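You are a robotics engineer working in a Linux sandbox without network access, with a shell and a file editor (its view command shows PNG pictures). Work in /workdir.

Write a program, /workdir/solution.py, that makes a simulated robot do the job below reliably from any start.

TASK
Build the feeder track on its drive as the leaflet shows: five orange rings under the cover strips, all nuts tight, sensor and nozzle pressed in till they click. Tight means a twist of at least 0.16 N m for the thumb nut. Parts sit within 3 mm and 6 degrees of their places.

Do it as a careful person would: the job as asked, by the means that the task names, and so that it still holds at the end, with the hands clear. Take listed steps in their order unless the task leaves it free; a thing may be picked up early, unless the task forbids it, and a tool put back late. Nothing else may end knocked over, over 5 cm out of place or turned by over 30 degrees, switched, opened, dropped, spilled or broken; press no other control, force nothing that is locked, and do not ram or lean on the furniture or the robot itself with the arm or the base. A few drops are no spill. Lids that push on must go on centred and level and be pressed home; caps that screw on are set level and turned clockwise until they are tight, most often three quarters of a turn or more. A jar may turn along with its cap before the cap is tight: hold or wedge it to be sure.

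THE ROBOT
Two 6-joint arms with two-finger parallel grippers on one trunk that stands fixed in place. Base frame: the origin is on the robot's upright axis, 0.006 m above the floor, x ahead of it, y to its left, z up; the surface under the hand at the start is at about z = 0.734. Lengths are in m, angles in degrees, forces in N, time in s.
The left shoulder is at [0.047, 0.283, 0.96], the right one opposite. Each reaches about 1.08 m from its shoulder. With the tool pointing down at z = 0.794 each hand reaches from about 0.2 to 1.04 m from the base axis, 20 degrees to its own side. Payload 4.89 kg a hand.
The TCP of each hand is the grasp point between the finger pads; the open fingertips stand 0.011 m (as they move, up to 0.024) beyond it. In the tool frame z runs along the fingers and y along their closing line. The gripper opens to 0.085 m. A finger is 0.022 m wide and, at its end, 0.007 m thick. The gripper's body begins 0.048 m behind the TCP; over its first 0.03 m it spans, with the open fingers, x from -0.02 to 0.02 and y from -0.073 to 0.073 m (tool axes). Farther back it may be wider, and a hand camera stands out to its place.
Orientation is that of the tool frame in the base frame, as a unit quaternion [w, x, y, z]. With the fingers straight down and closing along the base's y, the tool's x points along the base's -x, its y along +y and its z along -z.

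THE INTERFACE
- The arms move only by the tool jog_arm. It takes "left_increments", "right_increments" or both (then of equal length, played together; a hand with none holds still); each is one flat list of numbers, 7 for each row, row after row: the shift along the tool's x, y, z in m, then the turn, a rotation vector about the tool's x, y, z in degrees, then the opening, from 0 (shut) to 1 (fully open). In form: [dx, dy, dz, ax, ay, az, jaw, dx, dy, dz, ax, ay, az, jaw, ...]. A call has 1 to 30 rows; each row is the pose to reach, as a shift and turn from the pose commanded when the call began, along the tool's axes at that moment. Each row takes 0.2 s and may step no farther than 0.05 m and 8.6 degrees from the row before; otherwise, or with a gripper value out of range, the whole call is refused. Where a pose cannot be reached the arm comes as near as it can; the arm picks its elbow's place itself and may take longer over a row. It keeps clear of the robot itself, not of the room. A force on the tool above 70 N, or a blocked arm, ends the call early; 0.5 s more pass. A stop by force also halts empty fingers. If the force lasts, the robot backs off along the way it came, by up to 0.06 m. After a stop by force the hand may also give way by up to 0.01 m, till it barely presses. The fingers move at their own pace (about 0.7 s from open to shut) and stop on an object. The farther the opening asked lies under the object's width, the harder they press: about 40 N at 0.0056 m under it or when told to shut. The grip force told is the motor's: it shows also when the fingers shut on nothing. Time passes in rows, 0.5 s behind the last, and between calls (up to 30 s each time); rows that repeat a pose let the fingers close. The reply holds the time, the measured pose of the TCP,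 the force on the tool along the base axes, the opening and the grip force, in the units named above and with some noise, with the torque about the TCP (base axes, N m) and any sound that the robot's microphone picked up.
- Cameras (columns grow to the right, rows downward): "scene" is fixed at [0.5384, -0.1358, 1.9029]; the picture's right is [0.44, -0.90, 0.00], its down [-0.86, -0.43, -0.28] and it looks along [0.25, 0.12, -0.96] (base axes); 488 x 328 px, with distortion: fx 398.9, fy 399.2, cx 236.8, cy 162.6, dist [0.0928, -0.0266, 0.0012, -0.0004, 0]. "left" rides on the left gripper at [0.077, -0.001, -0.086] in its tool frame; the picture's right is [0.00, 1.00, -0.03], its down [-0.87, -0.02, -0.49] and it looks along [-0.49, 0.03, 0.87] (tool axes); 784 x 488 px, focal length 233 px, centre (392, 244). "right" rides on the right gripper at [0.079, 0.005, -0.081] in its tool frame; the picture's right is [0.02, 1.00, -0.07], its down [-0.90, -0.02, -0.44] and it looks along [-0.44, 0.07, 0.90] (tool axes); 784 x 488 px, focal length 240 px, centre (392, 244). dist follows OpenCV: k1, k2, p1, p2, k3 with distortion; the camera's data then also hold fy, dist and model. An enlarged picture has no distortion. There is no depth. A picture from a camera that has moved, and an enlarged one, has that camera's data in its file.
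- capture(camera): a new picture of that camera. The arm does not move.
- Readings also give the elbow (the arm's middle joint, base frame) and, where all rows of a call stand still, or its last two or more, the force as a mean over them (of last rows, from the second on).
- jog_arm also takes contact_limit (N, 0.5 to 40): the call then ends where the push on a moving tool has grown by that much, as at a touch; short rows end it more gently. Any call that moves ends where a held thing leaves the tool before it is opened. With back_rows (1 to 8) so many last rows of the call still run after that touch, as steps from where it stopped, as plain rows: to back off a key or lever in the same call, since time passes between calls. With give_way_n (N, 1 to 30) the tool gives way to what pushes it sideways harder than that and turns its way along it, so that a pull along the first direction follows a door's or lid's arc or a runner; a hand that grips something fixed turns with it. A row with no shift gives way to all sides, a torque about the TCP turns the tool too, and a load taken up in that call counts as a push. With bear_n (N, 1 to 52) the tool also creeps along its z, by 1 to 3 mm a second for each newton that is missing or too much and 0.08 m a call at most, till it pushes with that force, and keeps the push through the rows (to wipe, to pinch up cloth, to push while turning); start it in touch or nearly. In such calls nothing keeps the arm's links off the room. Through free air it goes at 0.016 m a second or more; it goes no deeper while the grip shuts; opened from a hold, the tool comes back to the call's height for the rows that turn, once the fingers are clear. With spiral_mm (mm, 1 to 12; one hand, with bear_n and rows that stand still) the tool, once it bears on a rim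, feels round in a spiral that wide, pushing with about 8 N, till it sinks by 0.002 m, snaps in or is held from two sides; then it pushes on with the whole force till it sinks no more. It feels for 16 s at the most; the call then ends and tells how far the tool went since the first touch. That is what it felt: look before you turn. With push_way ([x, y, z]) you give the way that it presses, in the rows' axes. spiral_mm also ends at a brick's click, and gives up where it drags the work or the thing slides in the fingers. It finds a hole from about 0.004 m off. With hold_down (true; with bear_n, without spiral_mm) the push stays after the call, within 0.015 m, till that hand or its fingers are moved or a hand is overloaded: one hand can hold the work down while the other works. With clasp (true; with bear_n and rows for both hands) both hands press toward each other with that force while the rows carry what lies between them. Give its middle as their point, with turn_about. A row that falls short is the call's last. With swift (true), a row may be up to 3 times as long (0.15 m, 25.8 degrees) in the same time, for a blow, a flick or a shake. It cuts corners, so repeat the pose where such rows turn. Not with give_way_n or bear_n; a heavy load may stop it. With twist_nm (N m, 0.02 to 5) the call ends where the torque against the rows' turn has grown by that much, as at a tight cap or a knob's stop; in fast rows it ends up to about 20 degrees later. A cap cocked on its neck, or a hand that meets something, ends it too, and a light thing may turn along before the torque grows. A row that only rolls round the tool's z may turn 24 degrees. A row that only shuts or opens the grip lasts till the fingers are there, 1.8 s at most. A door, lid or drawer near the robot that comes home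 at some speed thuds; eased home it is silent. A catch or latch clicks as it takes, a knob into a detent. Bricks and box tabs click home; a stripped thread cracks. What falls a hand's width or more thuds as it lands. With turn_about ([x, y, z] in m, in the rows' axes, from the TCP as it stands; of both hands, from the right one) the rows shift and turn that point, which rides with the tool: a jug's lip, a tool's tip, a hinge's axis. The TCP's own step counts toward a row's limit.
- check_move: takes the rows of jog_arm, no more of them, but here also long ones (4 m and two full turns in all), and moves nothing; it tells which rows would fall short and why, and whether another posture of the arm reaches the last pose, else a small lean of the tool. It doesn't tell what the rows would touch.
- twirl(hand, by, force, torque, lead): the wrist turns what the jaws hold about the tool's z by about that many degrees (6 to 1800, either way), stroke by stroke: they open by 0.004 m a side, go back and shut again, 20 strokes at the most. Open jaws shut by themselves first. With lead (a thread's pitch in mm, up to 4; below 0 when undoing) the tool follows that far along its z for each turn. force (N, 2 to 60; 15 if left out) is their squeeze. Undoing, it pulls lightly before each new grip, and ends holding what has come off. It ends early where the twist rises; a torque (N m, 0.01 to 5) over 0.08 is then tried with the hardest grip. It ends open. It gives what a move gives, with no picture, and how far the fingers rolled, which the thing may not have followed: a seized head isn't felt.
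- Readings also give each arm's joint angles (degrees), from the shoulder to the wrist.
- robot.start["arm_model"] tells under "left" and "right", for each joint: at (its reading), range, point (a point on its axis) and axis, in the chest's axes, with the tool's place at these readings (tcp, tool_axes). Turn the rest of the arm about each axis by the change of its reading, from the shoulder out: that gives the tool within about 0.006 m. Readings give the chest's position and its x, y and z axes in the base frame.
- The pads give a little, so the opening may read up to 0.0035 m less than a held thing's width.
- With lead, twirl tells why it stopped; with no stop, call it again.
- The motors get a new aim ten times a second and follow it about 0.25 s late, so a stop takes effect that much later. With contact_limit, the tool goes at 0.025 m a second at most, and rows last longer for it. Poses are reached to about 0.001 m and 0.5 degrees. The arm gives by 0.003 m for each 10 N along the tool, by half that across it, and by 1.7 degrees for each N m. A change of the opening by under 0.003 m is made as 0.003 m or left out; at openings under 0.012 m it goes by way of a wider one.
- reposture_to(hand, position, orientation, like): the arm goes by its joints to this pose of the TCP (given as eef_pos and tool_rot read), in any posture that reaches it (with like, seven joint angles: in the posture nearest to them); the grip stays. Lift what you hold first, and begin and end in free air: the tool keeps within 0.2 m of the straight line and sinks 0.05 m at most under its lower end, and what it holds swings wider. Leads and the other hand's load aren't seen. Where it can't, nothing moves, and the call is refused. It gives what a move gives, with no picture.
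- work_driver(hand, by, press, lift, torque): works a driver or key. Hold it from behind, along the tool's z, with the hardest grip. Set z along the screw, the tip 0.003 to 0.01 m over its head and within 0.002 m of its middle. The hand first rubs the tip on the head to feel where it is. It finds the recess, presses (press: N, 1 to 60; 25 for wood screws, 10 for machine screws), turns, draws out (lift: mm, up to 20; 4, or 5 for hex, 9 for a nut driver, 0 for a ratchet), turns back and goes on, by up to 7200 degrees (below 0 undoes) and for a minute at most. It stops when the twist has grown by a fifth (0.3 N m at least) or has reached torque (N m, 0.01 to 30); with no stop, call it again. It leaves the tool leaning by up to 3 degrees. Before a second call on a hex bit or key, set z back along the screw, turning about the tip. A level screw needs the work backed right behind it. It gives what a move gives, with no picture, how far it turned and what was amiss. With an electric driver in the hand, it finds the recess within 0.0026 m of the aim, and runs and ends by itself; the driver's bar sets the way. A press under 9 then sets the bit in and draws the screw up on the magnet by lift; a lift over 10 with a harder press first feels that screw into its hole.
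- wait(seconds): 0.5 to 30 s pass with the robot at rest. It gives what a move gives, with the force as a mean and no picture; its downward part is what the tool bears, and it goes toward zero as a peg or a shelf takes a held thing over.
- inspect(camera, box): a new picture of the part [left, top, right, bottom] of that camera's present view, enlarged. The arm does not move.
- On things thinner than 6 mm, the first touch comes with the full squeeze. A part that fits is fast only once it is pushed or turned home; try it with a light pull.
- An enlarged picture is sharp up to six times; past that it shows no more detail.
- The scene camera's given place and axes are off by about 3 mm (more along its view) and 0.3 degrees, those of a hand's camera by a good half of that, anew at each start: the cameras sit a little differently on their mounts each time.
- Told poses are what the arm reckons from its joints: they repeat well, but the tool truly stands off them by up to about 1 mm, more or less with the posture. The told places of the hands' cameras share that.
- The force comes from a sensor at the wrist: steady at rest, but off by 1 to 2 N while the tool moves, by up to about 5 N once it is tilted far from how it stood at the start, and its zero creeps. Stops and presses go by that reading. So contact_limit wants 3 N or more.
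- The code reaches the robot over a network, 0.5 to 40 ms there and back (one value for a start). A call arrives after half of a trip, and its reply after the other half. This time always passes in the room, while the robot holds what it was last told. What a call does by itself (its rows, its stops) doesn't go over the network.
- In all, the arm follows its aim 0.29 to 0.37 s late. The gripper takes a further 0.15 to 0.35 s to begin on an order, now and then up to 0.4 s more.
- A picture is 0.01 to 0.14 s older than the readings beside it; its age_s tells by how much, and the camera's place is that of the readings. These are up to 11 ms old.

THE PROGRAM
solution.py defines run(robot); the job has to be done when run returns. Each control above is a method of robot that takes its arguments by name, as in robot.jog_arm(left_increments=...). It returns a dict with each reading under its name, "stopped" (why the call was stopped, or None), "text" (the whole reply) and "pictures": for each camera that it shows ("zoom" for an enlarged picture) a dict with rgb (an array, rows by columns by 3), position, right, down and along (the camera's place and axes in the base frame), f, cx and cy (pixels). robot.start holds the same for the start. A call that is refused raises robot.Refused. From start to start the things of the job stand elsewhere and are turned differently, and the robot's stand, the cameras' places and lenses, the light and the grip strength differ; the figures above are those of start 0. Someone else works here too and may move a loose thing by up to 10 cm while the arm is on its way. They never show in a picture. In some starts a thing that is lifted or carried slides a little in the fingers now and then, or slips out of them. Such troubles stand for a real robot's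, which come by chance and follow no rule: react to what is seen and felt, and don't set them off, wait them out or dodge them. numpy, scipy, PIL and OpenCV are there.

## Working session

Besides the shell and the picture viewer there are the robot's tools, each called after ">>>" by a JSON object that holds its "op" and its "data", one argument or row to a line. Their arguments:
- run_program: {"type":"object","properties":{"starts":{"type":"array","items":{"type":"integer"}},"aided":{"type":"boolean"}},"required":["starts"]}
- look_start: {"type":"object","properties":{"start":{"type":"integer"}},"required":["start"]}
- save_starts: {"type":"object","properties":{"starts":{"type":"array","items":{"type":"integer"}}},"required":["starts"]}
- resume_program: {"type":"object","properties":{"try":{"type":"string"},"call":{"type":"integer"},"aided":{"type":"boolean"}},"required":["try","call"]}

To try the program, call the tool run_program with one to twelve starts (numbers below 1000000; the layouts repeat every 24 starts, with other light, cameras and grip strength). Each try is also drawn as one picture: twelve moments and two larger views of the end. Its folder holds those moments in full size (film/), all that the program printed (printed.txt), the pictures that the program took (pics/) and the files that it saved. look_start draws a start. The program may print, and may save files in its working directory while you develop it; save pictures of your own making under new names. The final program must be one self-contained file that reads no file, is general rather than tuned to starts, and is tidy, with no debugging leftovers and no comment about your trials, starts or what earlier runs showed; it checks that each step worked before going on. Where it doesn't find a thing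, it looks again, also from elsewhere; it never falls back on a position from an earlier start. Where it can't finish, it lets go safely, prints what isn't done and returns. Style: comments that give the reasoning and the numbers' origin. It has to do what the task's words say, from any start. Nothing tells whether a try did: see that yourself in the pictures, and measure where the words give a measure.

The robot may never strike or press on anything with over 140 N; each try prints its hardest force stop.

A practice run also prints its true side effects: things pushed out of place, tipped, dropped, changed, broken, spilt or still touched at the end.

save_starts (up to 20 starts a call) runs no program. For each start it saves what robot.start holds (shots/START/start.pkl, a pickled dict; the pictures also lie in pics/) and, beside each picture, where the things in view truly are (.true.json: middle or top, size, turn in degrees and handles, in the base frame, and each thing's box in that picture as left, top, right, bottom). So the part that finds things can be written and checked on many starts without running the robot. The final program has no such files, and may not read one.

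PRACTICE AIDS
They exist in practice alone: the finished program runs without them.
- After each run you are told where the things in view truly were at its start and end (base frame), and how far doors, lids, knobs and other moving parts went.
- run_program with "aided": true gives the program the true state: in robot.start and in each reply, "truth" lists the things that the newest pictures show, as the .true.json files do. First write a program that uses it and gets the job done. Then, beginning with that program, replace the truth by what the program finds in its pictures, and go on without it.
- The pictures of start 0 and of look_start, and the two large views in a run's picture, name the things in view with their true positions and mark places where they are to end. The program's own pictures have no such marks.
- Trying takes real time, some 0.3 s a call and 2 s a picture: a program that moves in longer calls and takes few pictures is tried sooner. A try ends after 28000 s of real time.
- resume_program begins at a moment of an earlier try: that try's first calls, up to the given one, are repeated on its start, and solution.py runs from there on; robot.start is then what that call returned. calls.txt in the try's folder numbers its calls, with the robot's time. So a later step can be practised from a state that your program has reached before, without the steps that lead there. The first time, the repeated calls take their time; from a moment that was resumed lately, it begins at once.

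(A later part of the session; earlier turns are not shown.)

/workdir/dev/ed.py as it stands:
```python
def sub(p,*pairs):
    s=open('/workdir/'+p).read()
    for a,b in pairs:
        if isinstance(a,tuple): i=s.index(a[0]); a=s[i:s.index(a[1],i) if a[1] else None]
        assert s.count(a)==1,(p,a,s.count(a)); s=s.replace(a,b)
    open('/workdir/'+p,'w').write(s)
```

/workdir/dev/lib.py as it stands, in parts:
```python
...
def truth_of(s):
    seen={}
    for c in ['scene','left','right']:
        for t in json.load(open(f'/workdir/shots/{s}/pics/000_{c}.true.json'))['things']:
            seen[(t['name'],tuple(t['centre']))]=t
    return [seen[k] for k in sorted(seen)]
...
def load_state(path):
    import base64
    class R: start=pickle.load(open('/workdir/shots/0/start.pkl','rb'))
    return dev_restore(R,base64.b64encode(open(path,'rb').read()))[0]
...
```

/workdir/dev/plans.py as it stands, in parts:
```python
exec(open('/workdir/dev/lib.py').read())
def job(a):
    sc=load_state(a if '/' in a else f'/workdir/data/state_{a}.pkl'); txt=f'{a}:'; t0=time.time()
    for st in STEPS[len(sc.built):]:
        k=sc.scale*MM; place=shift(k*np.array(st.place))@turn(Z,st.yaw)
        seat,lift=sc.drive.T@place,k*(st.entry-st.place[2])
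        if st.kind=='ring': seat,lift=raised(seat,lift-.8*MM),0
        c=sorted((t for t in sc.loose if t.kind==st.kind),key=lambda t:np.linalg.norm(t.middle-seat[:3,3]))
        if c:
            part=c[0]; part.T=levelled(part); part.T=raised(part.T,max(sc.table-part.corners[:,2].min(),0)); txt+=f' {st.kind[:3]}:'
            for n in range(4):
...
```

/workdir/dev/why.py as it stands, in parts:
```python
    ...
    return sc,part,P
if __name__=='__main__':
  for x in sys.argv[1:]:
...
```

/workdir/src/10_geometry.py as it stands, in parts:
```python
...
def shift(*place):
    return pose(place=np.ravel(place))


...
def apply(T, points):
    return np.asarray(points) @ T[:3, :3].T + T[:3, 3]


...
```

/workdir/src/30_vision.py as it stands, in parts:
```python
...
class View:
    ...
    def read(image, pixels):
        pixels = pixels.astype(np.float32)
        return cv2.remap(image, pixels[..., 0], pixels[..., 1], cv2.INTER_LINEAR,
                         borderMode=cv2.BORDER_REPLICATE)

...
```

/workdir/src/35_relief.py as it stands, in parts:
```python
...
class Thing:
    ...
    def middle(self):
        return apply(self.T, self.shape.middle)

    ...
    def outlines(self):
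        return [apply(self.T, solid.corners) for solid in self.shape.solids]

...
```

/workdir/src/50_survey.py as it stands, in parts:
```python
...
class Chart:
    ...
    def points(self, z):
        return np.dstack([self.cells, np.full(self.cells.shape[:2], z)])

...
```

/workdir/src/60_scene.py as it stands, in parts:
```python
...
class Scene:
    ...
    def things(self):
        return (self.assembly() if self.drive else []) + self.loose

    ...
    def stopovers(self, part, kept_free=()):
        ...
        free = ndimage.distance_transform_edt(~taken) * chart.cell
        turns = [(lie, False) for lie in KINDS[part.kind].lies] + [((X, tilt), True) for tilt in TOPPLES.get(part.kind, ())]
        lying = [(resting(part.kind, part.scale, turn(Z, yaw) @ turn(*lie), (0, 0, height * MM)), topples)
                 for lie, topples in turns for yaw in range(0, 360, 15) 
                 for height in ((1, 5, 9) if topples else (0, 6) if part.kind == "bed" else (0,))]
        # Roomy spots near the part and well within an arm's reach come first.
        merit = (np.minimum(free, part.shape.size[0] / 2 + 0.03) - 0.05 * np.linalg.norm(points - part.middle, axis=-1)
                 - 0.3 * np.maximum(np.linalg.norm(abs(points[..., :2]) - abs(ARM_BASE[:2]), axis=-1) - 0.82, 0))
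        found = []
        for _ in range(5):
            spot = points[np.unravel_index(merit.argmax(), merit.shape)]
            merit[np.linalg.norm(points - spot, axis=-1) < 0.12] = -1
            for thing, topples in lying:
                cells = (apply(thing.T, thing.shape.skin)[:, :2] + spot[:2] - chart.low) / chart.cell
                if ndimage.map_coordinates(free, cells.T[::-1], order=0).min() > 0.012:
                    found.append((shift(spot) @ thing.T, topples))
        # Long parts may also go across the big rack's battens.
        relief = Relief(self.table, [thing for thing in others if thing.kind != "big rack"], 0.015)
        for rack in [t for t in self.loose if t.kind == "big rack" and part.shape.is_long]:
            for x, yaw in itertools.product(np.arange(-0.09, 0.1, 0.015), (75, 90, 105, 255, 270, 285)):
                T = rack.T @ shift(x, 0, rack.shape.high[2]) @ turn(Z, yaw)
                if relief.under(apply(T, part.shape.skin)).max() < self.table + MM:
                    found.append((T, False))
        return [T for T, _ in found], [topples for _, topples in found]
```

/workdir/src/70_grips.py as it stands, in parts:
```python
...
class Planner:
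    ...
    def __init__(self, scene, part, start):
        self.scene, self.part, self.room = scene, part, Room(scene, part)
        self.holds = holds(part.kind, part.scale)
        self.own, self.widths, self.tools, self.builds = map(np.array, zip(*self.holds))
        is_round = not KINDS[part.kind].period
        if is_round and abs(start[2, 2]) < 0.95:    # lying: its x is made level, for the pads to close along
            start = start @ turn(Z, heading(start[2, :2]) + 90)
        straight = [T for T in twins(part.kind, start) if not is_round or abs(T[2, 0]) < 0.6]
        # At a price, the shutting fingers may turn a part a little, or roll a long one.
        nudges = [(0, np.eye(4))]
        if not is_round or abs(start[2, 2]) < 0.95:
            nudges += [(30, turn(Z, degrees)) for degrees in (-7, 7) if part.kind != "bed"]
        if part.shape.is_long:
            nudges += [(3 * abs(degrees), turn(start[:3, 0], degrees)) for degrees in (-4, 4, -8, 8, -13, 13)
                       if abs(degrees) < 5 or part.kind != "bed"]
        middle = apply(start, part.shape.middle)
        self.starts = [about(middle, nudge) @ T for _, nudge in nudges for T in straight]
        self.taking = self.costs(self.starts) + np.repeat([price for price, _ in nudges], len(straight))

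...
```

```bash
cd /workdir && cat dev/lib.py dev/devhooks.py dev/t_res.py; ls data runs/008_start28 | head -60; python3 dev/why.py 28:0
```

```text
import os; os.environ["OMP_NUM_THREADS"]=os.environ["OPENBLAS_NUM_THREADS"]="1"
import glob,pickle,json,sys,os,time
for f in sorted(glob.glob('/workdir/src/*.py')): exec(compile(open(f).read(),f,'exec'))
exec(open('/workdir/dev/devhooks.py').read())
LOG=[]
def log(*a): LOG.append(' '.join(str(_f(x)) for x in a))
from PIL import Image
def campose(p):
    R=np.array([p['right'],p['down'],p['along']]).T; u,_,v=np.linalg.svd(R); return pose(u@v,p['position'])
def toolpose(d,side):
    q=d[side+'_tool_rot']; return pose(Rotation.from_quat([*q[1:],q[0]]).as_matrix(),d[side+'_eef_pos'])
def mosaic(ims,cols,f='/tmp/a.png'):
    h=max(i.shape[0] for i in ims); w=max(i.shape[1] for i in ims)
    M=np.zeros((h*((len(ims)+cols-1)//cols),w*cols,3),np.uint8)
    for k,i in enumerate(ims): M[h*(k//cols):h*(k//cols)+i.shape[0],w*(k%cols):w*(k%cols)+i.shape[1]]=i
    Image.fromarray(M).save(f)
def dots(im,px,col=(255,0,255),r=1):
    for u in px: cv2.circle(im,(int(round(u[0]*16)),int(round(u[1]*16))),int(r*16),col,-1,cv2.LINE_AA,4)
    return im
def truth_of(s):
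    seen={}
    for c in ['scene','left','right']:
        for t in json.load(open(f'/workdir/shots/{s}/pics/000_{c}.true.json'))['things']:
            seen[(t['name'],tuple(t['centre']))]=t
    return [seen[k] for k in sorted(seen)]
class FH:
    def __init__(s,side,grey=None): s.side=side; s.grey=grey; s.opening=0.085
def load_views(run):
    H={}
    return [View(p,c,t,H.setdefault(side,FH(side,g))) for p,c,t,side,g in pickle.load(open(f'/workdir/runs/{run}/views.pkl','rb'))]
def load_state(path):
    import base64
    class R: start=pickle.load(open('/workdir/shots/0/start.pkl','rb'))
    return dev_restore(R,base64.b64encode(open(path,'rb').read()))[0]
KN={'track bed':'bed','guide rail':'rail','cover strip':'strip','stop block':'stop','air block':'air','trial ring':'ring','queue sensor':'sensor','blast nozzle':'nozzle','thumb nut':'nut'}
def true_things(s):
    tr=truth_of(s); S=[t for t in tr if t['name']=='track bed'][0]['size'][0]/0.23; out=[]
    for t in tr:
        k=KN[t['name']]; sh=kit_shape(k,S)
        out.append((k,sh,shift(t['centre'])@turn(Z,t['yaw'])@turn(X,t['tilt'] if t['tilt']>20 else 0)@shift(-sh.middle),t))
    return S,out
def overlay(view,items,centre=None,half=0.14,out=(520,330)):
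    """crop round centre, enlarged, with model edges"""
    if centre is None: lo=np.zeros(2); k=out[0]/784
    else:
        c=view.project(np.asarray(centre)); r=half/view.pixel_size(np.asarray(centre)); k=out[0]/(2*r); lo=c-np.array(out)/2/k
    im=cv2.warpAffine(view.rgb,np.array([[k,0,-lo[0]*k],[0,k,-lo[1]*k]]),out,flags=cv2.INTER_CUBIC)
    for n,(sh,T) in enumerate(items):
        dots(im,(edges_in(view,sh,T)[1]-lo)*k,[(255,0,255),(0,255,0),(0,255,255),(255,255,0)][n%4],0.7)
    return im
def pmap(job,args):
    from multiprocessing import Pool
    cv2.setNumThreads(1)
    with Pool(2) as p:
        for l in p.imap(job,args): yield l
ALL=[s+k for s in range(12) for k in (0,24)]

import os, pickle, time
np.set_printoptions(precision=4, suppress=True, linewidth=200)
_T0 = time.time()
DEV = {"calls": 0, "truth": None, "n": 0}
def _f(x):
    if isinstance(x, (float, np.floating)): return round(float(x), 4)
    if isinstance(x, (list, tuple)): return [_f(y) for y in x]
    return x
def mmd(T): return f"{np.round(T[:3, 3] * 1000, 2)}{np.round(rotation_vector(T), 2)}"
def log(*a):
    a = [_f(x) for x in a]
    with open("log.txt", "a") as f:
        print(f"[{DEV['calls']} {time.time() - _T0:.0f}s]", *a, file=f)
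class Spy:
    def __init__(s, r): s.r = r; s.start = r.start; s.Refused = r.Refused
    def __getattr__(s, name):
        def call(**kw):
            DEV["calls"] += 1
            out = getattr(s.r, name)(**kw)
            if out.get("truth") and out.get("pictures"): DEV["truth"] = out["truth"]
            if name != "inspect":
                with open("replies.txt", "a") as f:
                    print(DEV["calls"], name, {k: v for k, v in kw.items() if "increments" not in k}, "|", "; ".join(l for l in out["text"].split("\n") if not any(w in l[:22] for w in ("chest", "elbow", "joint angles", ("right_" if "left_increments" in kw or kw.get("hand") == "left" else "left_")))), file=f)
            return out
        return call
def dev_survey(scene, ch): dev_chart(scene, ch, [], "")
def dev_chart(scene, ch, more, tag=None):
    tag = f"_{DEV['calls']:04d}" if tag is None else tag
    pickle.dump([(dict(rgb=v.rgb, f=v.f, cx=v.centre[0] + .5, cy=v.centre[1] + .5), v.camera, v.tool, v.hand.side, v.hand.grey) for v in ch.views], open(f"views{tag}.pkl", "wb"))
    im = np.stack([ch.mean(scene.table + 0.01, lambda v: np.ascontiguousarray(v.rgb[..., c])).real for c in range(3)], -1).astype(np.uint8)
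    for t in scene.things() + [scene.leaflet] + more:
        for so in t.shape.solids[:3]:
            cv2.polylines(im, [cv2.convexHull(np.int32((apply(t.T, so.corners)[:, :2] - ch.low) / ch.cell + .5))], True, (0, 255, 255) if t in more else (255, 0, 255), 1)
    cv2.polylines(im, [np.int32((apply(scene.table_edge, [[-.7, 0, 0], [.7, 0, 0]])[:, :2] - ch.low) / ch.cell)], False, (0, 255, 0), 1)
    cv2.imwrite(f"map{tag}.png", np.ascontiguousarray(im.transpose(1, 0, 2)[::-1, ::-1, ::-1][40:-40, 60:-60]))
def dev_pic(name, views, items, part=None):
    """items: (shape, T) or functions of the view giving that"""
    ims = []
    for v in views:
        im = v.rgb.copy()
        for n, it in enumerate(items):
            sh, T = it(v) if callable(it) else it
            for u in edges_in(v, sh, T)[1]:
                cv2.circle(im, (int(u[0] * 16), int(u[1] * 16)), 20, [(255, 0, 255), (0, 255, 0), (0, 255, 255)][n % 3], -1, cv2.LINE_AA, 4)
        ims.append(im)
    cv2.imwrite(f"d{DEV['calls']:04d}_{name}{'_' + part.kind if part else ''}.jpg", np.hstack(ims)[..., ::-1])
_KN = {'track bed': 'bed', 'guide rail': 'rail', 'cover strip': 'strip', 'stop block': 'stop', 'air block': 'air', 'trial ring': 'ring', 'queue sensor': 'sensor', 'blast nozzle': 'nozzle', 'thumb nut': 'nut'}
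def dev_err(thing):
    tr = DEV["truth"]
    if not tr: return ""
    tr = tr["things"] if isinstance(tr, dict) else tr
    d = [(thing.middle - np.array(t["centre"]), t) for t in tr if _KN.get(t["name"]) == thing.kind]
    if not d: return "(no truth)"
    e, t = min(d, key=lambda a: np.linalg.norm(a[0]))
    return f"err {np.round(e * 1000, 1)} tilt {t.get('tilt')}" if np.linalg.norm(e) < 0.03 else "(far)"

def dev_save(job):
    n = len(job.built)
    st = dict(n=n, calls=DEV["calls"], flags=[(t.troubles, t.is_fresh, t.is_fast) for t in job.loose], cluttered=np.packbits(job.cluttered[1]), table=job.table, edge=job.table_edge, drive=(job.drive.kind, job.drive.scale, job.drive.T), leaflet=job.leaflet.T,
              loose=[(t.kind, t.scale, t.T) for t in job.loose], built=[(t.kind, t.scale, t.T) for t in job.built],
              hands=[(h.told_mount, h.mount, h.grey, {k: h.lens[k] for k in ("f", "cx", "cy")}, h in job.busy) for h in job.hands])
    pickle.dump(st, open(f"state_{DEV['calls']:04d}.pkl", "wb"))
    log("=== step", n, STEPS[n].name if n < len(STEPS) else "end")
def dev_restore(robot, blob):
    import base64
    st = pickle.loads(base64.b64decode(blob)); job = Builder.__new__(Builder); job.robot = robot; job.hands = []; job.busy = set()
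    for side, (told, mount, grey, lens, busy) in zip(("left", "right"), st["hands"]):
        h = Hand.__new__(Hand); h.robot, h.side, h.sounds = robot, side, []; h.note(robot.start); h.aim, h.jaw = h.pose, min(h.opening, FULL_OPENING)
        h.told_mount, h.mount, h.grey, h.load, h.lens = told, mount, grey, None, dict(lens, rgb=np.zeros((488, 784, 3))); job.hands.append(h)
        if busy: job.busy.add(h)
    job.table, job.table_edge, job.drive, job.leaflet = st["table"], st["edge"], Thing(*st["drive"]), Thing("leaflet", 1, st["leaflet"])
    job.failures = []; job.phantoms = []; DEV["calls"] = st.get("calls", 0); ch = Chart([]); sh = ch.cells.shape[:2]
    job.cluttered = ch, (np.unpackbits(st["cluttered"])[:sh[0] * sh[1]].reshape(sh) > 0 if "cluttered" in st else (apply(inverse(job.table_edge), ch.points(0))[..., 1] < 0.02) | (abs(ch.cells[..., 1]) > 0.5))
    for h in job.hands: h.dropped = None
    job.loose, job.built = [Thing(*a) for a in st["loose"]], [Thing(*a) for a in st["built"]]
    for t, f in zip(job.loose, st.get("flags", [])): t.troubles, t.is_fresh, t.is_fast = f
    return job, st["n"]

def _init(self, robot): self.__dict__ = dev_restore(robot, BLOB)[0].__dict__
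Builder.__init__ = _init
Builder.survey = Builder.measure_drive = lambda self: None
_build = Builder.build
def _bld(self, step):
    n = STEPS.index(step)
    if n > LAST: raise Trouble("practice ends here")
    if n >= len(self.built): _build(self, step)
Builder.build = _bld
data:
state_24.pkl
state_25.pkl
state_26.pkl
state_27.pkl
state_28.pkl
state_29.pkl
state_30.pkl
state_31.pkl
state_32.pkl
state_33.pkl
state_34.pkl
state_35.pkl
survey_0.pkl
survey_1.pkl
survey_10.pkl
survey_11.pkl
survey_2.pkl
survey_24.pkl
survey_25.pkl
survey_26.pkl
survey_27.pkl
survey_28.pkl
survey_29.pkl
survey_3.pkl
survey_30.pkl
survey_31.pkl
survey_32.pkl
survey_33.pkl
survey_34.pkl
survey_35.pkl
survey_4.pkl
survey_5.pkl
survey_6.pkl
survey_7.pkl
survey_8.pkl
survey_9.pkl
things_24.pkl
things_25.pkl
things_26.pkl
things_27.pkl
things_28.pkl
things_29.pkl
things_30.pkl
things_31.pkl
things_32.pkl
things_33.pkl
things_34.pkl
things_35.pkl

runs/008_start28:
calls.txt
film
film.png
pics
printed.txt
solution.py
survey.pkl
28 bed [1.008 0.333 0.756] z-axis [-0.01 -0.01  1.  ] seat [ 0.805 -0.055  0.821] in drive [-396.  186.  -65.]
   take left 0 {} tilt  slant []
   take right 0 {} tilt  slant []
   seat left 764 {'ok': 566, 'body': 34} tilt (0, 35) slant [0, 3, 6, 9, 12, 16, 20, 25, 30, 35]
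   seat right 1084 {'ok': 569, 'body': 31} tilt (0, 35) slant [0, 3, 6, 9, 12, 16, 20, 25, 30, 35]
```

```bash
cd /workdir && cat > /tmp/draw.py <<'EOF'
exec(open('/workdir/dev/lib.py').read())
def draw(sc,f='/tmp/a.png',more=()):
    im=np.full((760,1400,3),230,np.uint8)
    P=lambda p:np.int32(np.c_[(0.7-p[:,1])*1000,(1.2-p[:,0])*1000])
    ch,cl=sc.cluttered
    pts=ch.points(sc.table)[cl]; q=P(pts); q=q[(q[:,0]>=0)&(q[:,0]<1400)&(q[:,1]>=0)&(q[:,1]<760)]; im[q[:,1],q[:,0]]=(150,150,200)
    for t in sc.things()+[sc.leaflet]+list(more):
        for o in t.outlines[:3]: cv2.polylines(im,[cv2.convexHull(P(o))],True,(200,0,0) if t in more else (0,0,0),1)
        cv2.putText(im,t.kind,tuple(int(v) for v in P(t.middle[None])[0]),0,0.4,(0,0,200))
    for s in (-1,1): cv2.circle(im,tuple(int(v) for v in P(np.array([[0.06,s*0.42]]))[0]),920,(0,150,0),1)
    Image.fromarray(im).save(f)
if __name__=='__main__':
    a=sys.argv[1]; draw(load_state(a if '/' in a else f'/workdir/data/state_{a}.pkl'))
EOF
cp /tmp/draw.py dev/draw.py; python3 dev/draw.py 28; python3 - <<'EOF'
exec(open('/workdir/dev/lib.py').read())
for s in (3,27,4,28,11,35):
    print(s,[ (t['name'],np.round(t['centre'],3).tolist(),round(t['yaw']),t['tilt']) for t in truth_of(s) if t['name'] in ('track bed','guide rail')])
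EOF
```

```text
3 [('guide rail', [0.875, 0.085, 0.766], -96, 0), ('guide rail', [0.921, 0.08, 0.766], -96, 0), ('track bed', [0.992, 0.073, 0.765], -96, 0)]
27 [('guide rail', [0.875, 0.085, 0.766], -96, 0), ('guide rail', [0.921, 0.08, 0.766], -96, 0), ('track bed', [0.992, 0.073, 0.765], -96, 0)]
4 [('guide rail', [0.9, 0.298, 0.755], 102, 0), ('guide rail', [0.946, 0.292, 0.755], 99, 0), ('track bed', [1.008, 0.333, 0.754], 93, 0)]
28 [('guide rail', [0.9, 0.298, 0.755], 102, 0), ('guide rail', [0.946, 0.292, 0.755], 99, 0), ('track bed', [1.008, 0.333, 0.754], 93, 0)]
11 [('guide rail', [0.903, 0.214, 0.759], 93, 0), ('guide rail', [0.939, 0.2, 0.759], 99, 0), ('track bed', [1.01, 0.229, 0.759], 100, 0)]
35 [('guide rail', [0.903, 0.214, 0.759], 93, 0), ('guide rail', [0.939, 0.201, 0.759], 99, 0), ('track bed', [1.01, 0.229, 0.759], 100, 0)]
```

View /tmp/a.png

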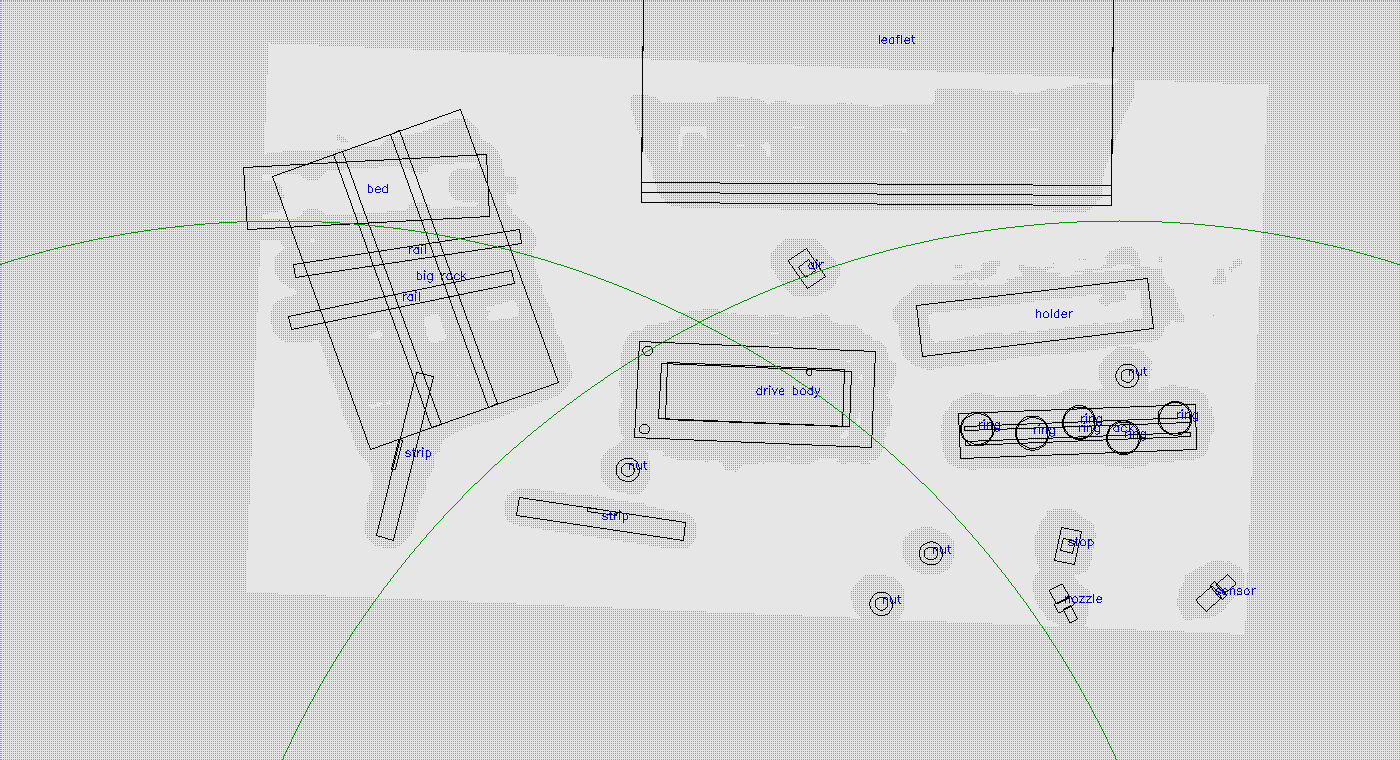

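```bash
cd /workdir && cat dev/ed.py && python3 - <<'EOF'
exec(open('/workdir/dev/ed.py').read())
sub('src/60_scene.py',
(("        found = []\n        for _ in range(5):","        # Long parts may also go"),
'''        found, spots = [], 0
        for _ in range(60):
            spot, count = points[np.unravel_index(merit.argmax(), merit.shape)], len(found)
            for thing, topples in lying:
                cells = (apply(thing.T, thing.shape.skin)[:, :2] + spot[:2] - chart.low) / chart.cell
                if ndimage.map_coordinates(free, cells.T[::-1], order=0).min() > 0.012:
                    found.append((shift(spot) @ thing.T, topples))
            spots += len(found) > count
            if spots == 5:
                break
            merit[np.linalg.norm(points - spot, axis=-1) < (0.12 if len(found) > count else 0.03)] = -1
'''))
sub('src/70_grips.py',("if abs(degrees) < 5 or part.kind != \"bed\"]","if abs(degrees) < 9 or part.kind != \"bed\"]"))
EOF
sed -n 215,240p src/60_scene.py; cat src/30_vision.py
```

```text
def sub(p,*pairs):
    s=open('/workdir/'+p).read()
    for a,b in pairs:
        if isinstance(a,tuple): i=s.index(a[0]); a=s[i:s.index(a[1],i) if a[1] else None]
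        assert s.count(a)==1,(p,a,s.count(a)); s=s.replace(a,b)
    open('/workdir/'+p,'w').write(s)
        turns = [(lie, False) for lie in KINDS[part.kind].lies] + [((X, tilt), True) for tilt in TOPPLES.get(part.kind, ())]
        lying = [(resting(part.kind, part.scale, turn(Z, yaw) @ turn(*lie), (0, 0, height * MM)), topples)
                 for lie, topples in turns for yaw in range(0, 360, 15) 
                 for height in ((1, 5, 9) if topples else (0, 6) if part.kind == "bed" else (0,))]
        # Roomy spots near the part and well within an arm's reach come first.
        merit = (np.minimum(free, part.shape.size[0] / 2 + 0.03) - 0.05 * np.linalg.norm(points - part.middle, axis=-1)
                 - 0.3 * np.maximum(np.linalg.norm(abs(points[..., :2]) - abs(ARM_BASE[:2]), axis=-1) - 0.82, 0))
        found, spots = [], 0
        for _ in range(60):
            spot, count = points[np.unravel_index(merit.argmax(), merit.shape)], len(found)
            for thing, topples in lying:
                cells = (apply(thing.T, thing.shape.skin)[:, :2] + spot[:2] - chart.low) / chart.cell
                if ndimage.map_coordinates(free, cells.T[::-1], order=0).min() > 0.012:
                    found.append((shift(spot) @ thing.T, topples))
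            spots += len(found) > count
            if spots == 5:
                break
            merit[np.linalg.norm(points - spot, axis=-1) < (0.12 if len(found) > count else 0.03)] = -1
        # Long parts may also go across the big rack's battens.
        relief = Relief(self.table, [thing for thing in others if thing.kind != "big rack"], 0.015)
        for rack in [t for t in self.loose if t.kind == "big rack" and part.shape.is_long]:
            for x, yaw in itertools.product(np.arange(-0.09, 0.1, 0.015), (75, 90, 105, 255, 270, 285)):
                T = rack.T @ shift(x, 0, rack.shape.high[2]) @ turn(Z, yaw)
                if relief.under(apply(T, part.shape.skin)).max() < self.table + MM:
                    found.append((T, False))
        return [T for T, _ in found], [topples for _, topples in found]


# ----------------------------------------------------------------------------------------------
# The gripper's shape, and pictures
# ----------------------------------------------------------------------------------------------

FULL_OPENING = 0.085


def fingertip(opening):
    """How far the tips stand beyond the TCP: they swing on a 57 mm link, 11 mm out when open."""
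    return 0.011 + np.sqrt(0.0571 ** 2 - (opening / 2 - 0.0054) ** 2) - 0.0434


def gripper_pieces(opening):
    """Convex pieces of the hand as (half width along x, outline in y and z of the tool)."""
    y, z = opening / 2, fingertip(opening)
    finger = [
        (0.011, [(y, z), (y, z - 0.038), (y + 0.0075, z - 0.038), (y + 0.0075, z)]),
        (0.008, [(y + 0.007, z - 0.004), (y + 0.007, z - 0.040), (y + 0.015, z - 0.040),
                 (y + 0.015, z - 0.013), (y + 0.012, z - 0.004)]),
        (0.0195, [(y + 0.002, z - 0.043), (0.006, -0.076), (0.020, -0.083), (y + 0.015, z - 0.053),
                  (y + 0.013, z - 0.045), (y + 0.007, z - 0.042)]),
        (0.014, [(y + 0.008, z - 0.044), (0.030, -0.090), (y + 0.031, z - 0.100),
                 (y + 0.031, z - 0.054), (y + 0.026, z - 0.051)])]
    mirrored = [(half, [(-a, b) for a, b in outline[::-1]]) for half, outline in finger]
    palm = [(0.018, [(-0.020, -0.048), (-0.040, -0.075), (0.040, -0.075), (0.020, -0.048)]),
            (0.035, [(-0.020, -0.061), (-0.043, -0.150), (0.043, -0.150), (0.020, -0.061)])]
    return finger + mirrored + palm


class View:
    """A picture with its camera's pose and, for a hand camera, the tool's pose and the hand."""

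    def __init__(self, picture, camera, tool=None, hand=None):
        self.rgb = np.ascontiguousarray(picture["rgb"][..., :3], np.uint8)
        self.f, self.centre = picture["f"], np.array([picture["cx"], picture["cy"]]) - 0.5
        self.size = np.array(self.rgb.shape[1::-1])
        self.camera, self.tool, self.hand = camera, tool, hand
        # The root evens out contrast between the dark and the bright parts of a picture.
        self.tone = cv2.GaussianBlur(np.sqrt(self.rgb.astype(np.float32) + 10) * 22, (0, 0), 0.8)
        self.hidden, self.step_maps = np.zeros(self.rgb.shape[:2], np.uint8), {}
        if tool is not None:
            for half, outline in gripper_pieces(hand.opening):
                corners = [(x, y, max(z, -0.085)) for x in (-half, half) for y, z in outline]
                self.paint(self.hidden, apply(tool, corners))
            self.hidden = self.grown(self.hidden, 1.2 * MM * self.f / 0.11 + 1)

    @property
    def eye(self):
        return self.camera[:3, 3]

    def maps(self):
        """How well each pixel suits each colour (0..1), with the grey table as the white point."""
        balanced = cv2.GaussianBlur(self.rgb.astype(np.float32), (0, 0), 1) / np.float32(self.hand.grey)
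        hue, saturation, value = cv2.split(cv2.cvtColor(balanced, cv2.COLOR_RGB2HSV))
        hue = (hue + 60) % 360 - 60

        def band(values, *corners):
            return np.interp(values, corners, [0, 1, 1, 0][:len(corners)]).astype(np.float32)

        return {"red": band(hue, -30, -18, 9, 16) * band(saturation, 0.25, 0.45),
                "orange": band(hue, 8, 16, 32, 40) * band(saturation, 0.35, 0.75),
                "wood": band(hue, 10, 18, 40, 50) * band(saturation, 0.12, 0.28),
                "brass": band(hue, 29, 38, 60, 72) * band(saturation + (hue - 38) / 50, 0.3, 0.6)
                * band(saturation, 0.1, 0.22),
                "green": band(hue, 120, 140, 175, 190) * band(saturation, 0.12, 0.28),
                "blue": band(hue, 190, 205, 235, 250) * band(saturation, 0.25, 0.45),
                "grey": 1 - band(saturation, 0.15, 0.3),
                "pale": (1 - band(saturation, 0.2, 0.35)) * band(value, 1.1, 1.35),
                "dark": (1 - band(saturation, 0.25, 0.45)) * (1 - band(value, 0.45, 0.85))}

    def from_tool(self):
        """The same view with the tool's frame for a base frame."""
        view = copy.copy(self)
        view.camera = inverse(self.tool) @ self.camera
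        return view

    @staticmethod
    def grown(mask, pixels):
        size = 2 * int(round(pixels)) + 1
        return cv2.dilate(mask, cv2.getStructuringElement(cv2.MORPH_ELLIPSE, (size, size)))

    def project(self, points):
        local = (points - self.eye) @ self.camera[:3, :3]
        return self.f * local[..., :2] / np.maximum(local[..., 2:], 0.005) + self.centre

    def rays(self, pixels):
        flat = (np.asarray(pixels, float) - self.centre) / self.f
        return unit(flat @ self.camera[:3, :2].T + self.camera[:3, 2])

    def at_height(self, pixels, z):
        rays = self.rays(pixels)
        return self.eye + rays * (z - self.eye[2]) / np.minimum(rays[..., 2:], -1e-3)

    def pixel_size(self, point):
        return max((point - self.eye) @ self.camera[:3, 2], 0.01) / self.f

    def paint(self, mask, corners):
        hull = cv2.convexHull(np.round(8 * self.project(corners)).astype(np.int32))
        cv2.fillConvexPoly(mask, hull, 1, shift=3)

    def silhouette(self, outlines):
        mask = np.zeros_like(self.hidden)
        for corners in outlines:
            self.paint(mask, corners)
        return mask

    def shows(self, pixels, border=3):
        inside = ((pixels >= border) & (pixels <= self.size - 1 - border)).all(-1)
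        at = np.clip(np.round(pixels).astype(int), 0, self.size - 1)
        return inside & (self.hidden[at[..., 1], at[..., 0]] == 0)

    @staticmethod
    def read(image, pixels):
        pixels = pixels.astype(np.float32)
        return cv2.remap(image, pixels[..., 0], pixels[..., 1], cv2.INTER_LINEAR,
                         borderMode=cv2.BORDER_REPLICATE)

    def rough_steps(self, points, normals, near):
        """Clarity of the colour steps within about a millimetre of edge points, for quick searches."""
        shrink = int(np.ceil(0.6 * MM / self.pixel_size(near)))
        if shrink not in self.step_maps:
            steps = colour_steps(cv2.blur(self.tone, (shrink, shrink))[::shrink, ::shrink])
            self.step_maps[shrink] = np.array([cv2.blur(cv2.dilate(steps_toward(steps, degrees), None), (3, 3))
                                               for degrees in range(0, 180, 15)])
        ways = np.round(np.degrees(np.arctan2(normals[:, 1], normals[:, 0])) / 15).astype(int) % 12
        at = (np.clip(self.project(points) + shrink / 2, 0, self.size - 1) / shrink).astype(int)
        return self.step_maps[shrink][ways, at[..., 1], at[..., 0]]

    def contrast(self, pixels, normals, reach):
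        """Strength of the colour step across each edge point, for offsets -reach .. reach."""
        steps = np.arange(-reach - 1, reach + 2)
        line = pixels[:, None] + steps[None, :, None] * normals[:, None]
        aside = 1.5 * normals[:, None, ::-1] * [1, -1]
        left, middle, right = (self.read(self.tone, line + k * aside) for k in (-1, 0, 1))
        mean = (left + middle + right) / 3
        across = np.linalg.norm(mean[:, 2:] - mean[:, :-2], axis=-1) / 2
        along = np.linalg.norm(right - left, axis=-1)[:, 1:-1] / 3
        return np.maximum(across - along, 0) * self.shows(line[:, 1:-1], 1)


# ----------------------------------------------------------------------------------------------
# Fitting a shape's edges to pictures
# ----------------------------------------------------------------------------------------------

FAINT_EDGE = 2.5    # grey levels a pixel: just above the grain
CLEAR_EDGE = 8.0


def edges_in(view, shape, T, blockers=()):
    """Edge points of a posed shape that a view shows: base frame, pixels and pixel normals."""
    points, directions = shape.edges(apply(np.linalg.inv(T), view.eye))
    points, directions = apply(T, points), directions @ T[:3, :3].T
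    pixels = view.project(points)
    along = view.project(points + 1e-5 * directions) - pixels
    seen = view.shows(pixels)
    seen &= np.abs((unit(points - view.eye) * directions).sum(1)) < 0.97
    for other in blockers:
        back = inverse(other.T)
        for solid in other.shape.solids:
            seen &= ~solid.hides(apply(back, points), apply(back, view.eye), -0.3 * MM)
    return points[seen], pixels[seen], unit(along[seen, ::-1] * [1, -1])


def nearest_steps(view, pixels, normals, reach):
    """For each edge point the offset to the likeliest colour step, and how clear that is (0..1)."""
    n = int(np.ceil(reach)) + 1
    strength = view.contrast(pixels, normals, n)
    before, here, after = strength[:, :-2], strength[:, 1:-1], strength[:, 2:]
    offsets = np.arange(-n + 1, n)
    peaks = (here >= before) & (here > after) & (here > FAINT_EDGE) & (before > 0) & (after > 0)
    merit = peaks * np.sqrt(here) * np.exp(-(offsets / reach) ** 2)
    rows, best = np.arange(len(pixels)), merit.argmax(1)
    a, b, c = before[rows, best], here[rows, best], after[rows, best]
    offset = offsets[best] + 0.5 * (a - c) / np.minimum(a - 2 * b + c, -1e-6) * peaks[rows, best]
    return offset, peaks[rows, best] * np.minimum(b / CLEAR_EDGE, 1)


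def settle_edges(edges_of, views, x, sigmas, reaches):
    """Gauss-Newton on the distances between model edges and colour steps, searching ever nearer.

    edges_of(view, x) gives pixels, normals and the pixels' change along the normals with x.
    x starts from and is held to its given value by sigmas."""
    start, prior = x.copy(), 1 / np.square(sigmas)
    for reach in reaches:
        matrix, right = np.diag(prior), prior * (start - x)
        for view in views:
            pixels, normals, slopes, pixel = edges_of(view, x)
            if len(pixels) < 3:
                continue
            span = max(reach * MM / pixel, 1.5)
            offsets, weights = nearest_steps(view, pixels, normals, span)
            # Neighbouring points share their errors, so each counts as good to 0.4 mm only.
            weights = weights / (1 + (2 * offsets / span) ** 2) ** 2 / (1 + (0.4 * MM / pixel) ** 2)
            matrix += slopes.T @ (slopes * weights[:, None])
            right += slopes.T @ (offsets * weights)
        x = x + np.linalg.solve(matrix, right)
    return x


def pad_edges():
    """Edges of the open pads (22 x 37.5 mm: 1.5 mm of rubber on 5 mm of metal), tool frame."""
    points, directions = [], []
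    y, z = 42.65, 11.0
    lines = [((11, y + 1.5, z - 35), (11, y + 1.5, z - 6)),
             ((11, y + 6.5, z - 35), (11, y + 6.5, z - 12)),
             ((11, y + 2, z - 37.5), (11, y + 6, z - 37.5)),
             ((-6, y, z), (6, y, z)),
             ((-11, y, z - 35), (-11, y, z - 6))]
    for (a, b), side in itertools.product(lines, (-1, 1)):
        line = np.linspace(a, b, 20) * [MM, side * MM, MM]
        points.append(line)
        directions.append(np.tile(unit(line[-1] - line[0]), (20, 1)))
    return np.vstack(points), np.vstack(directions)


def true_mount(pictures, told):
    """A hand camera is told up to 4 mm off; its own fingers in the pictures show where it sits."""
    points, directions = pad_edges()

    def mount(x):
        return told @ shift(x[:3] * MM) @ rotation_by(x[3:])

    def edges_of(view, x):
        def seen(x, points):
            view.camera = mount(x)
            return view.project(points)
        pixels = seen(x, points)
        normals = unit((seen(x, points + 1e-5 * directions) - pixels)[:, ::-1] * [1, -1])
        slopes = [((seen(x + d, points) - pixels) * normals).sum(1) / 1e-3 for d in 1e-3 * np.eye(6)]
        return pixels, normals, np.transpose(slopes), 0.11 / view.f

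    # The pads' edges lie close together, so a coarse search over the camera's place comes first.
    views = [View(picture, told) for picture in pictures]
    trials = np.mgrid[-6:6.1:0.5, -6:7.1:0.5, -11:11.1:1].reshape(3, -1).T
    local = apply(inverse(told), points) - trials[:, None] * MM
    merit = 0
    for view in views:
        normals = edges_of(view, np.zeros(6))[1]
        pixels = view.f * local[..., :2] / local[..., 2:] + view.centre
        soft = cv2.GaussianBlur(view.tone.mean(-1), (0, 0), 2.5)
        slope = sum(view.read(slopes, pixels) * n for slopes, n in zip(np.gradient(soft)[::-1], normals.T))
        merit = merit + np.minimum(np.abs(slope), 4).sum(1)
    x = settle_edges(edges_of, views, np.r_[trials[np.argmax(merit)], 0, 0, 0],
                     [2, 2, 3, 0.15, 0.15, 0.15], (1, 0.8, 0.6, 0.4, 0.3, 0.3))
    return mount(x)


def fit(shape, T, views, reaches, sigmas=(10, 10, 10, 10, 10, 10), frame=np.eye(3), blockers=(),
        size_sigma=1e-4):
    """Refines a pose. sigmas: how far it may be off, in mm and degrees along the frame's axes.

    With size_sigma (percent) the size is fitted too; the pose's axes then have that length."""
    middle = apply(T, shape.middle)

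    def posed(x):
        change = rotation_by(frame @ x[3:6]) @ pose(np.eye(3) * (1 + x[6] / 100))
        return shift(frame @ x[:3] * MM) @ about(middle, change) @ T

    def edges_of(view, x):
        points, pixels, normals = edges_in(view, shape, posed(x), blockers)
        axes = view.camera[:3, :3]
        outward = (normals * (pixels - view.centre)).sum(1, keepdims=True) / view.f
        pull = (normals @ axes[:, :2].T - outward * axes[:, 2]) * view.f
        pull /= (points - view.eye) @ axes[:, 2:]
        lever = points - middle - frame @ x[:3] * MM
        slopes = np.c_[pull @ frame * MM, np.radians(np.cross(lever, pull) @ frame),
                       (lever * pull).sum(1) / 100]
        return pixels, normals, slopes, view.pixel_size(middle)

    return posed(settle_edges(edges_of, views, np.zeros(7), [*sigmas, size_sigma], reaches))


def edge_score(shape, T, views, tolerance, blockers=()):
    """The share of a posed shape's edges that have a colour step within the tolerance (mm)."""
    found, count = 0.0, 0
    for view in views:
        _, pixels, normals = edges_in(view, shape, T, blockers)
        if len(pixels):
            span = max(tolerance * MM / view.pixel_size(T[:3, 3]), 1.3)
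            n = int(np.ceil(span))
            clear = np.clip((view.contrast(pixels, normals, n) - 0.6 * FAINT_EDGE) / CLEAR_EDGE, 0, 1)
            found += (clear * np.exp(-0.5 * (np.arange(-n, n + 1) / span) ** 2)).max(1).sum()
            count += len(pixels)
    return found / (count + 15)
```

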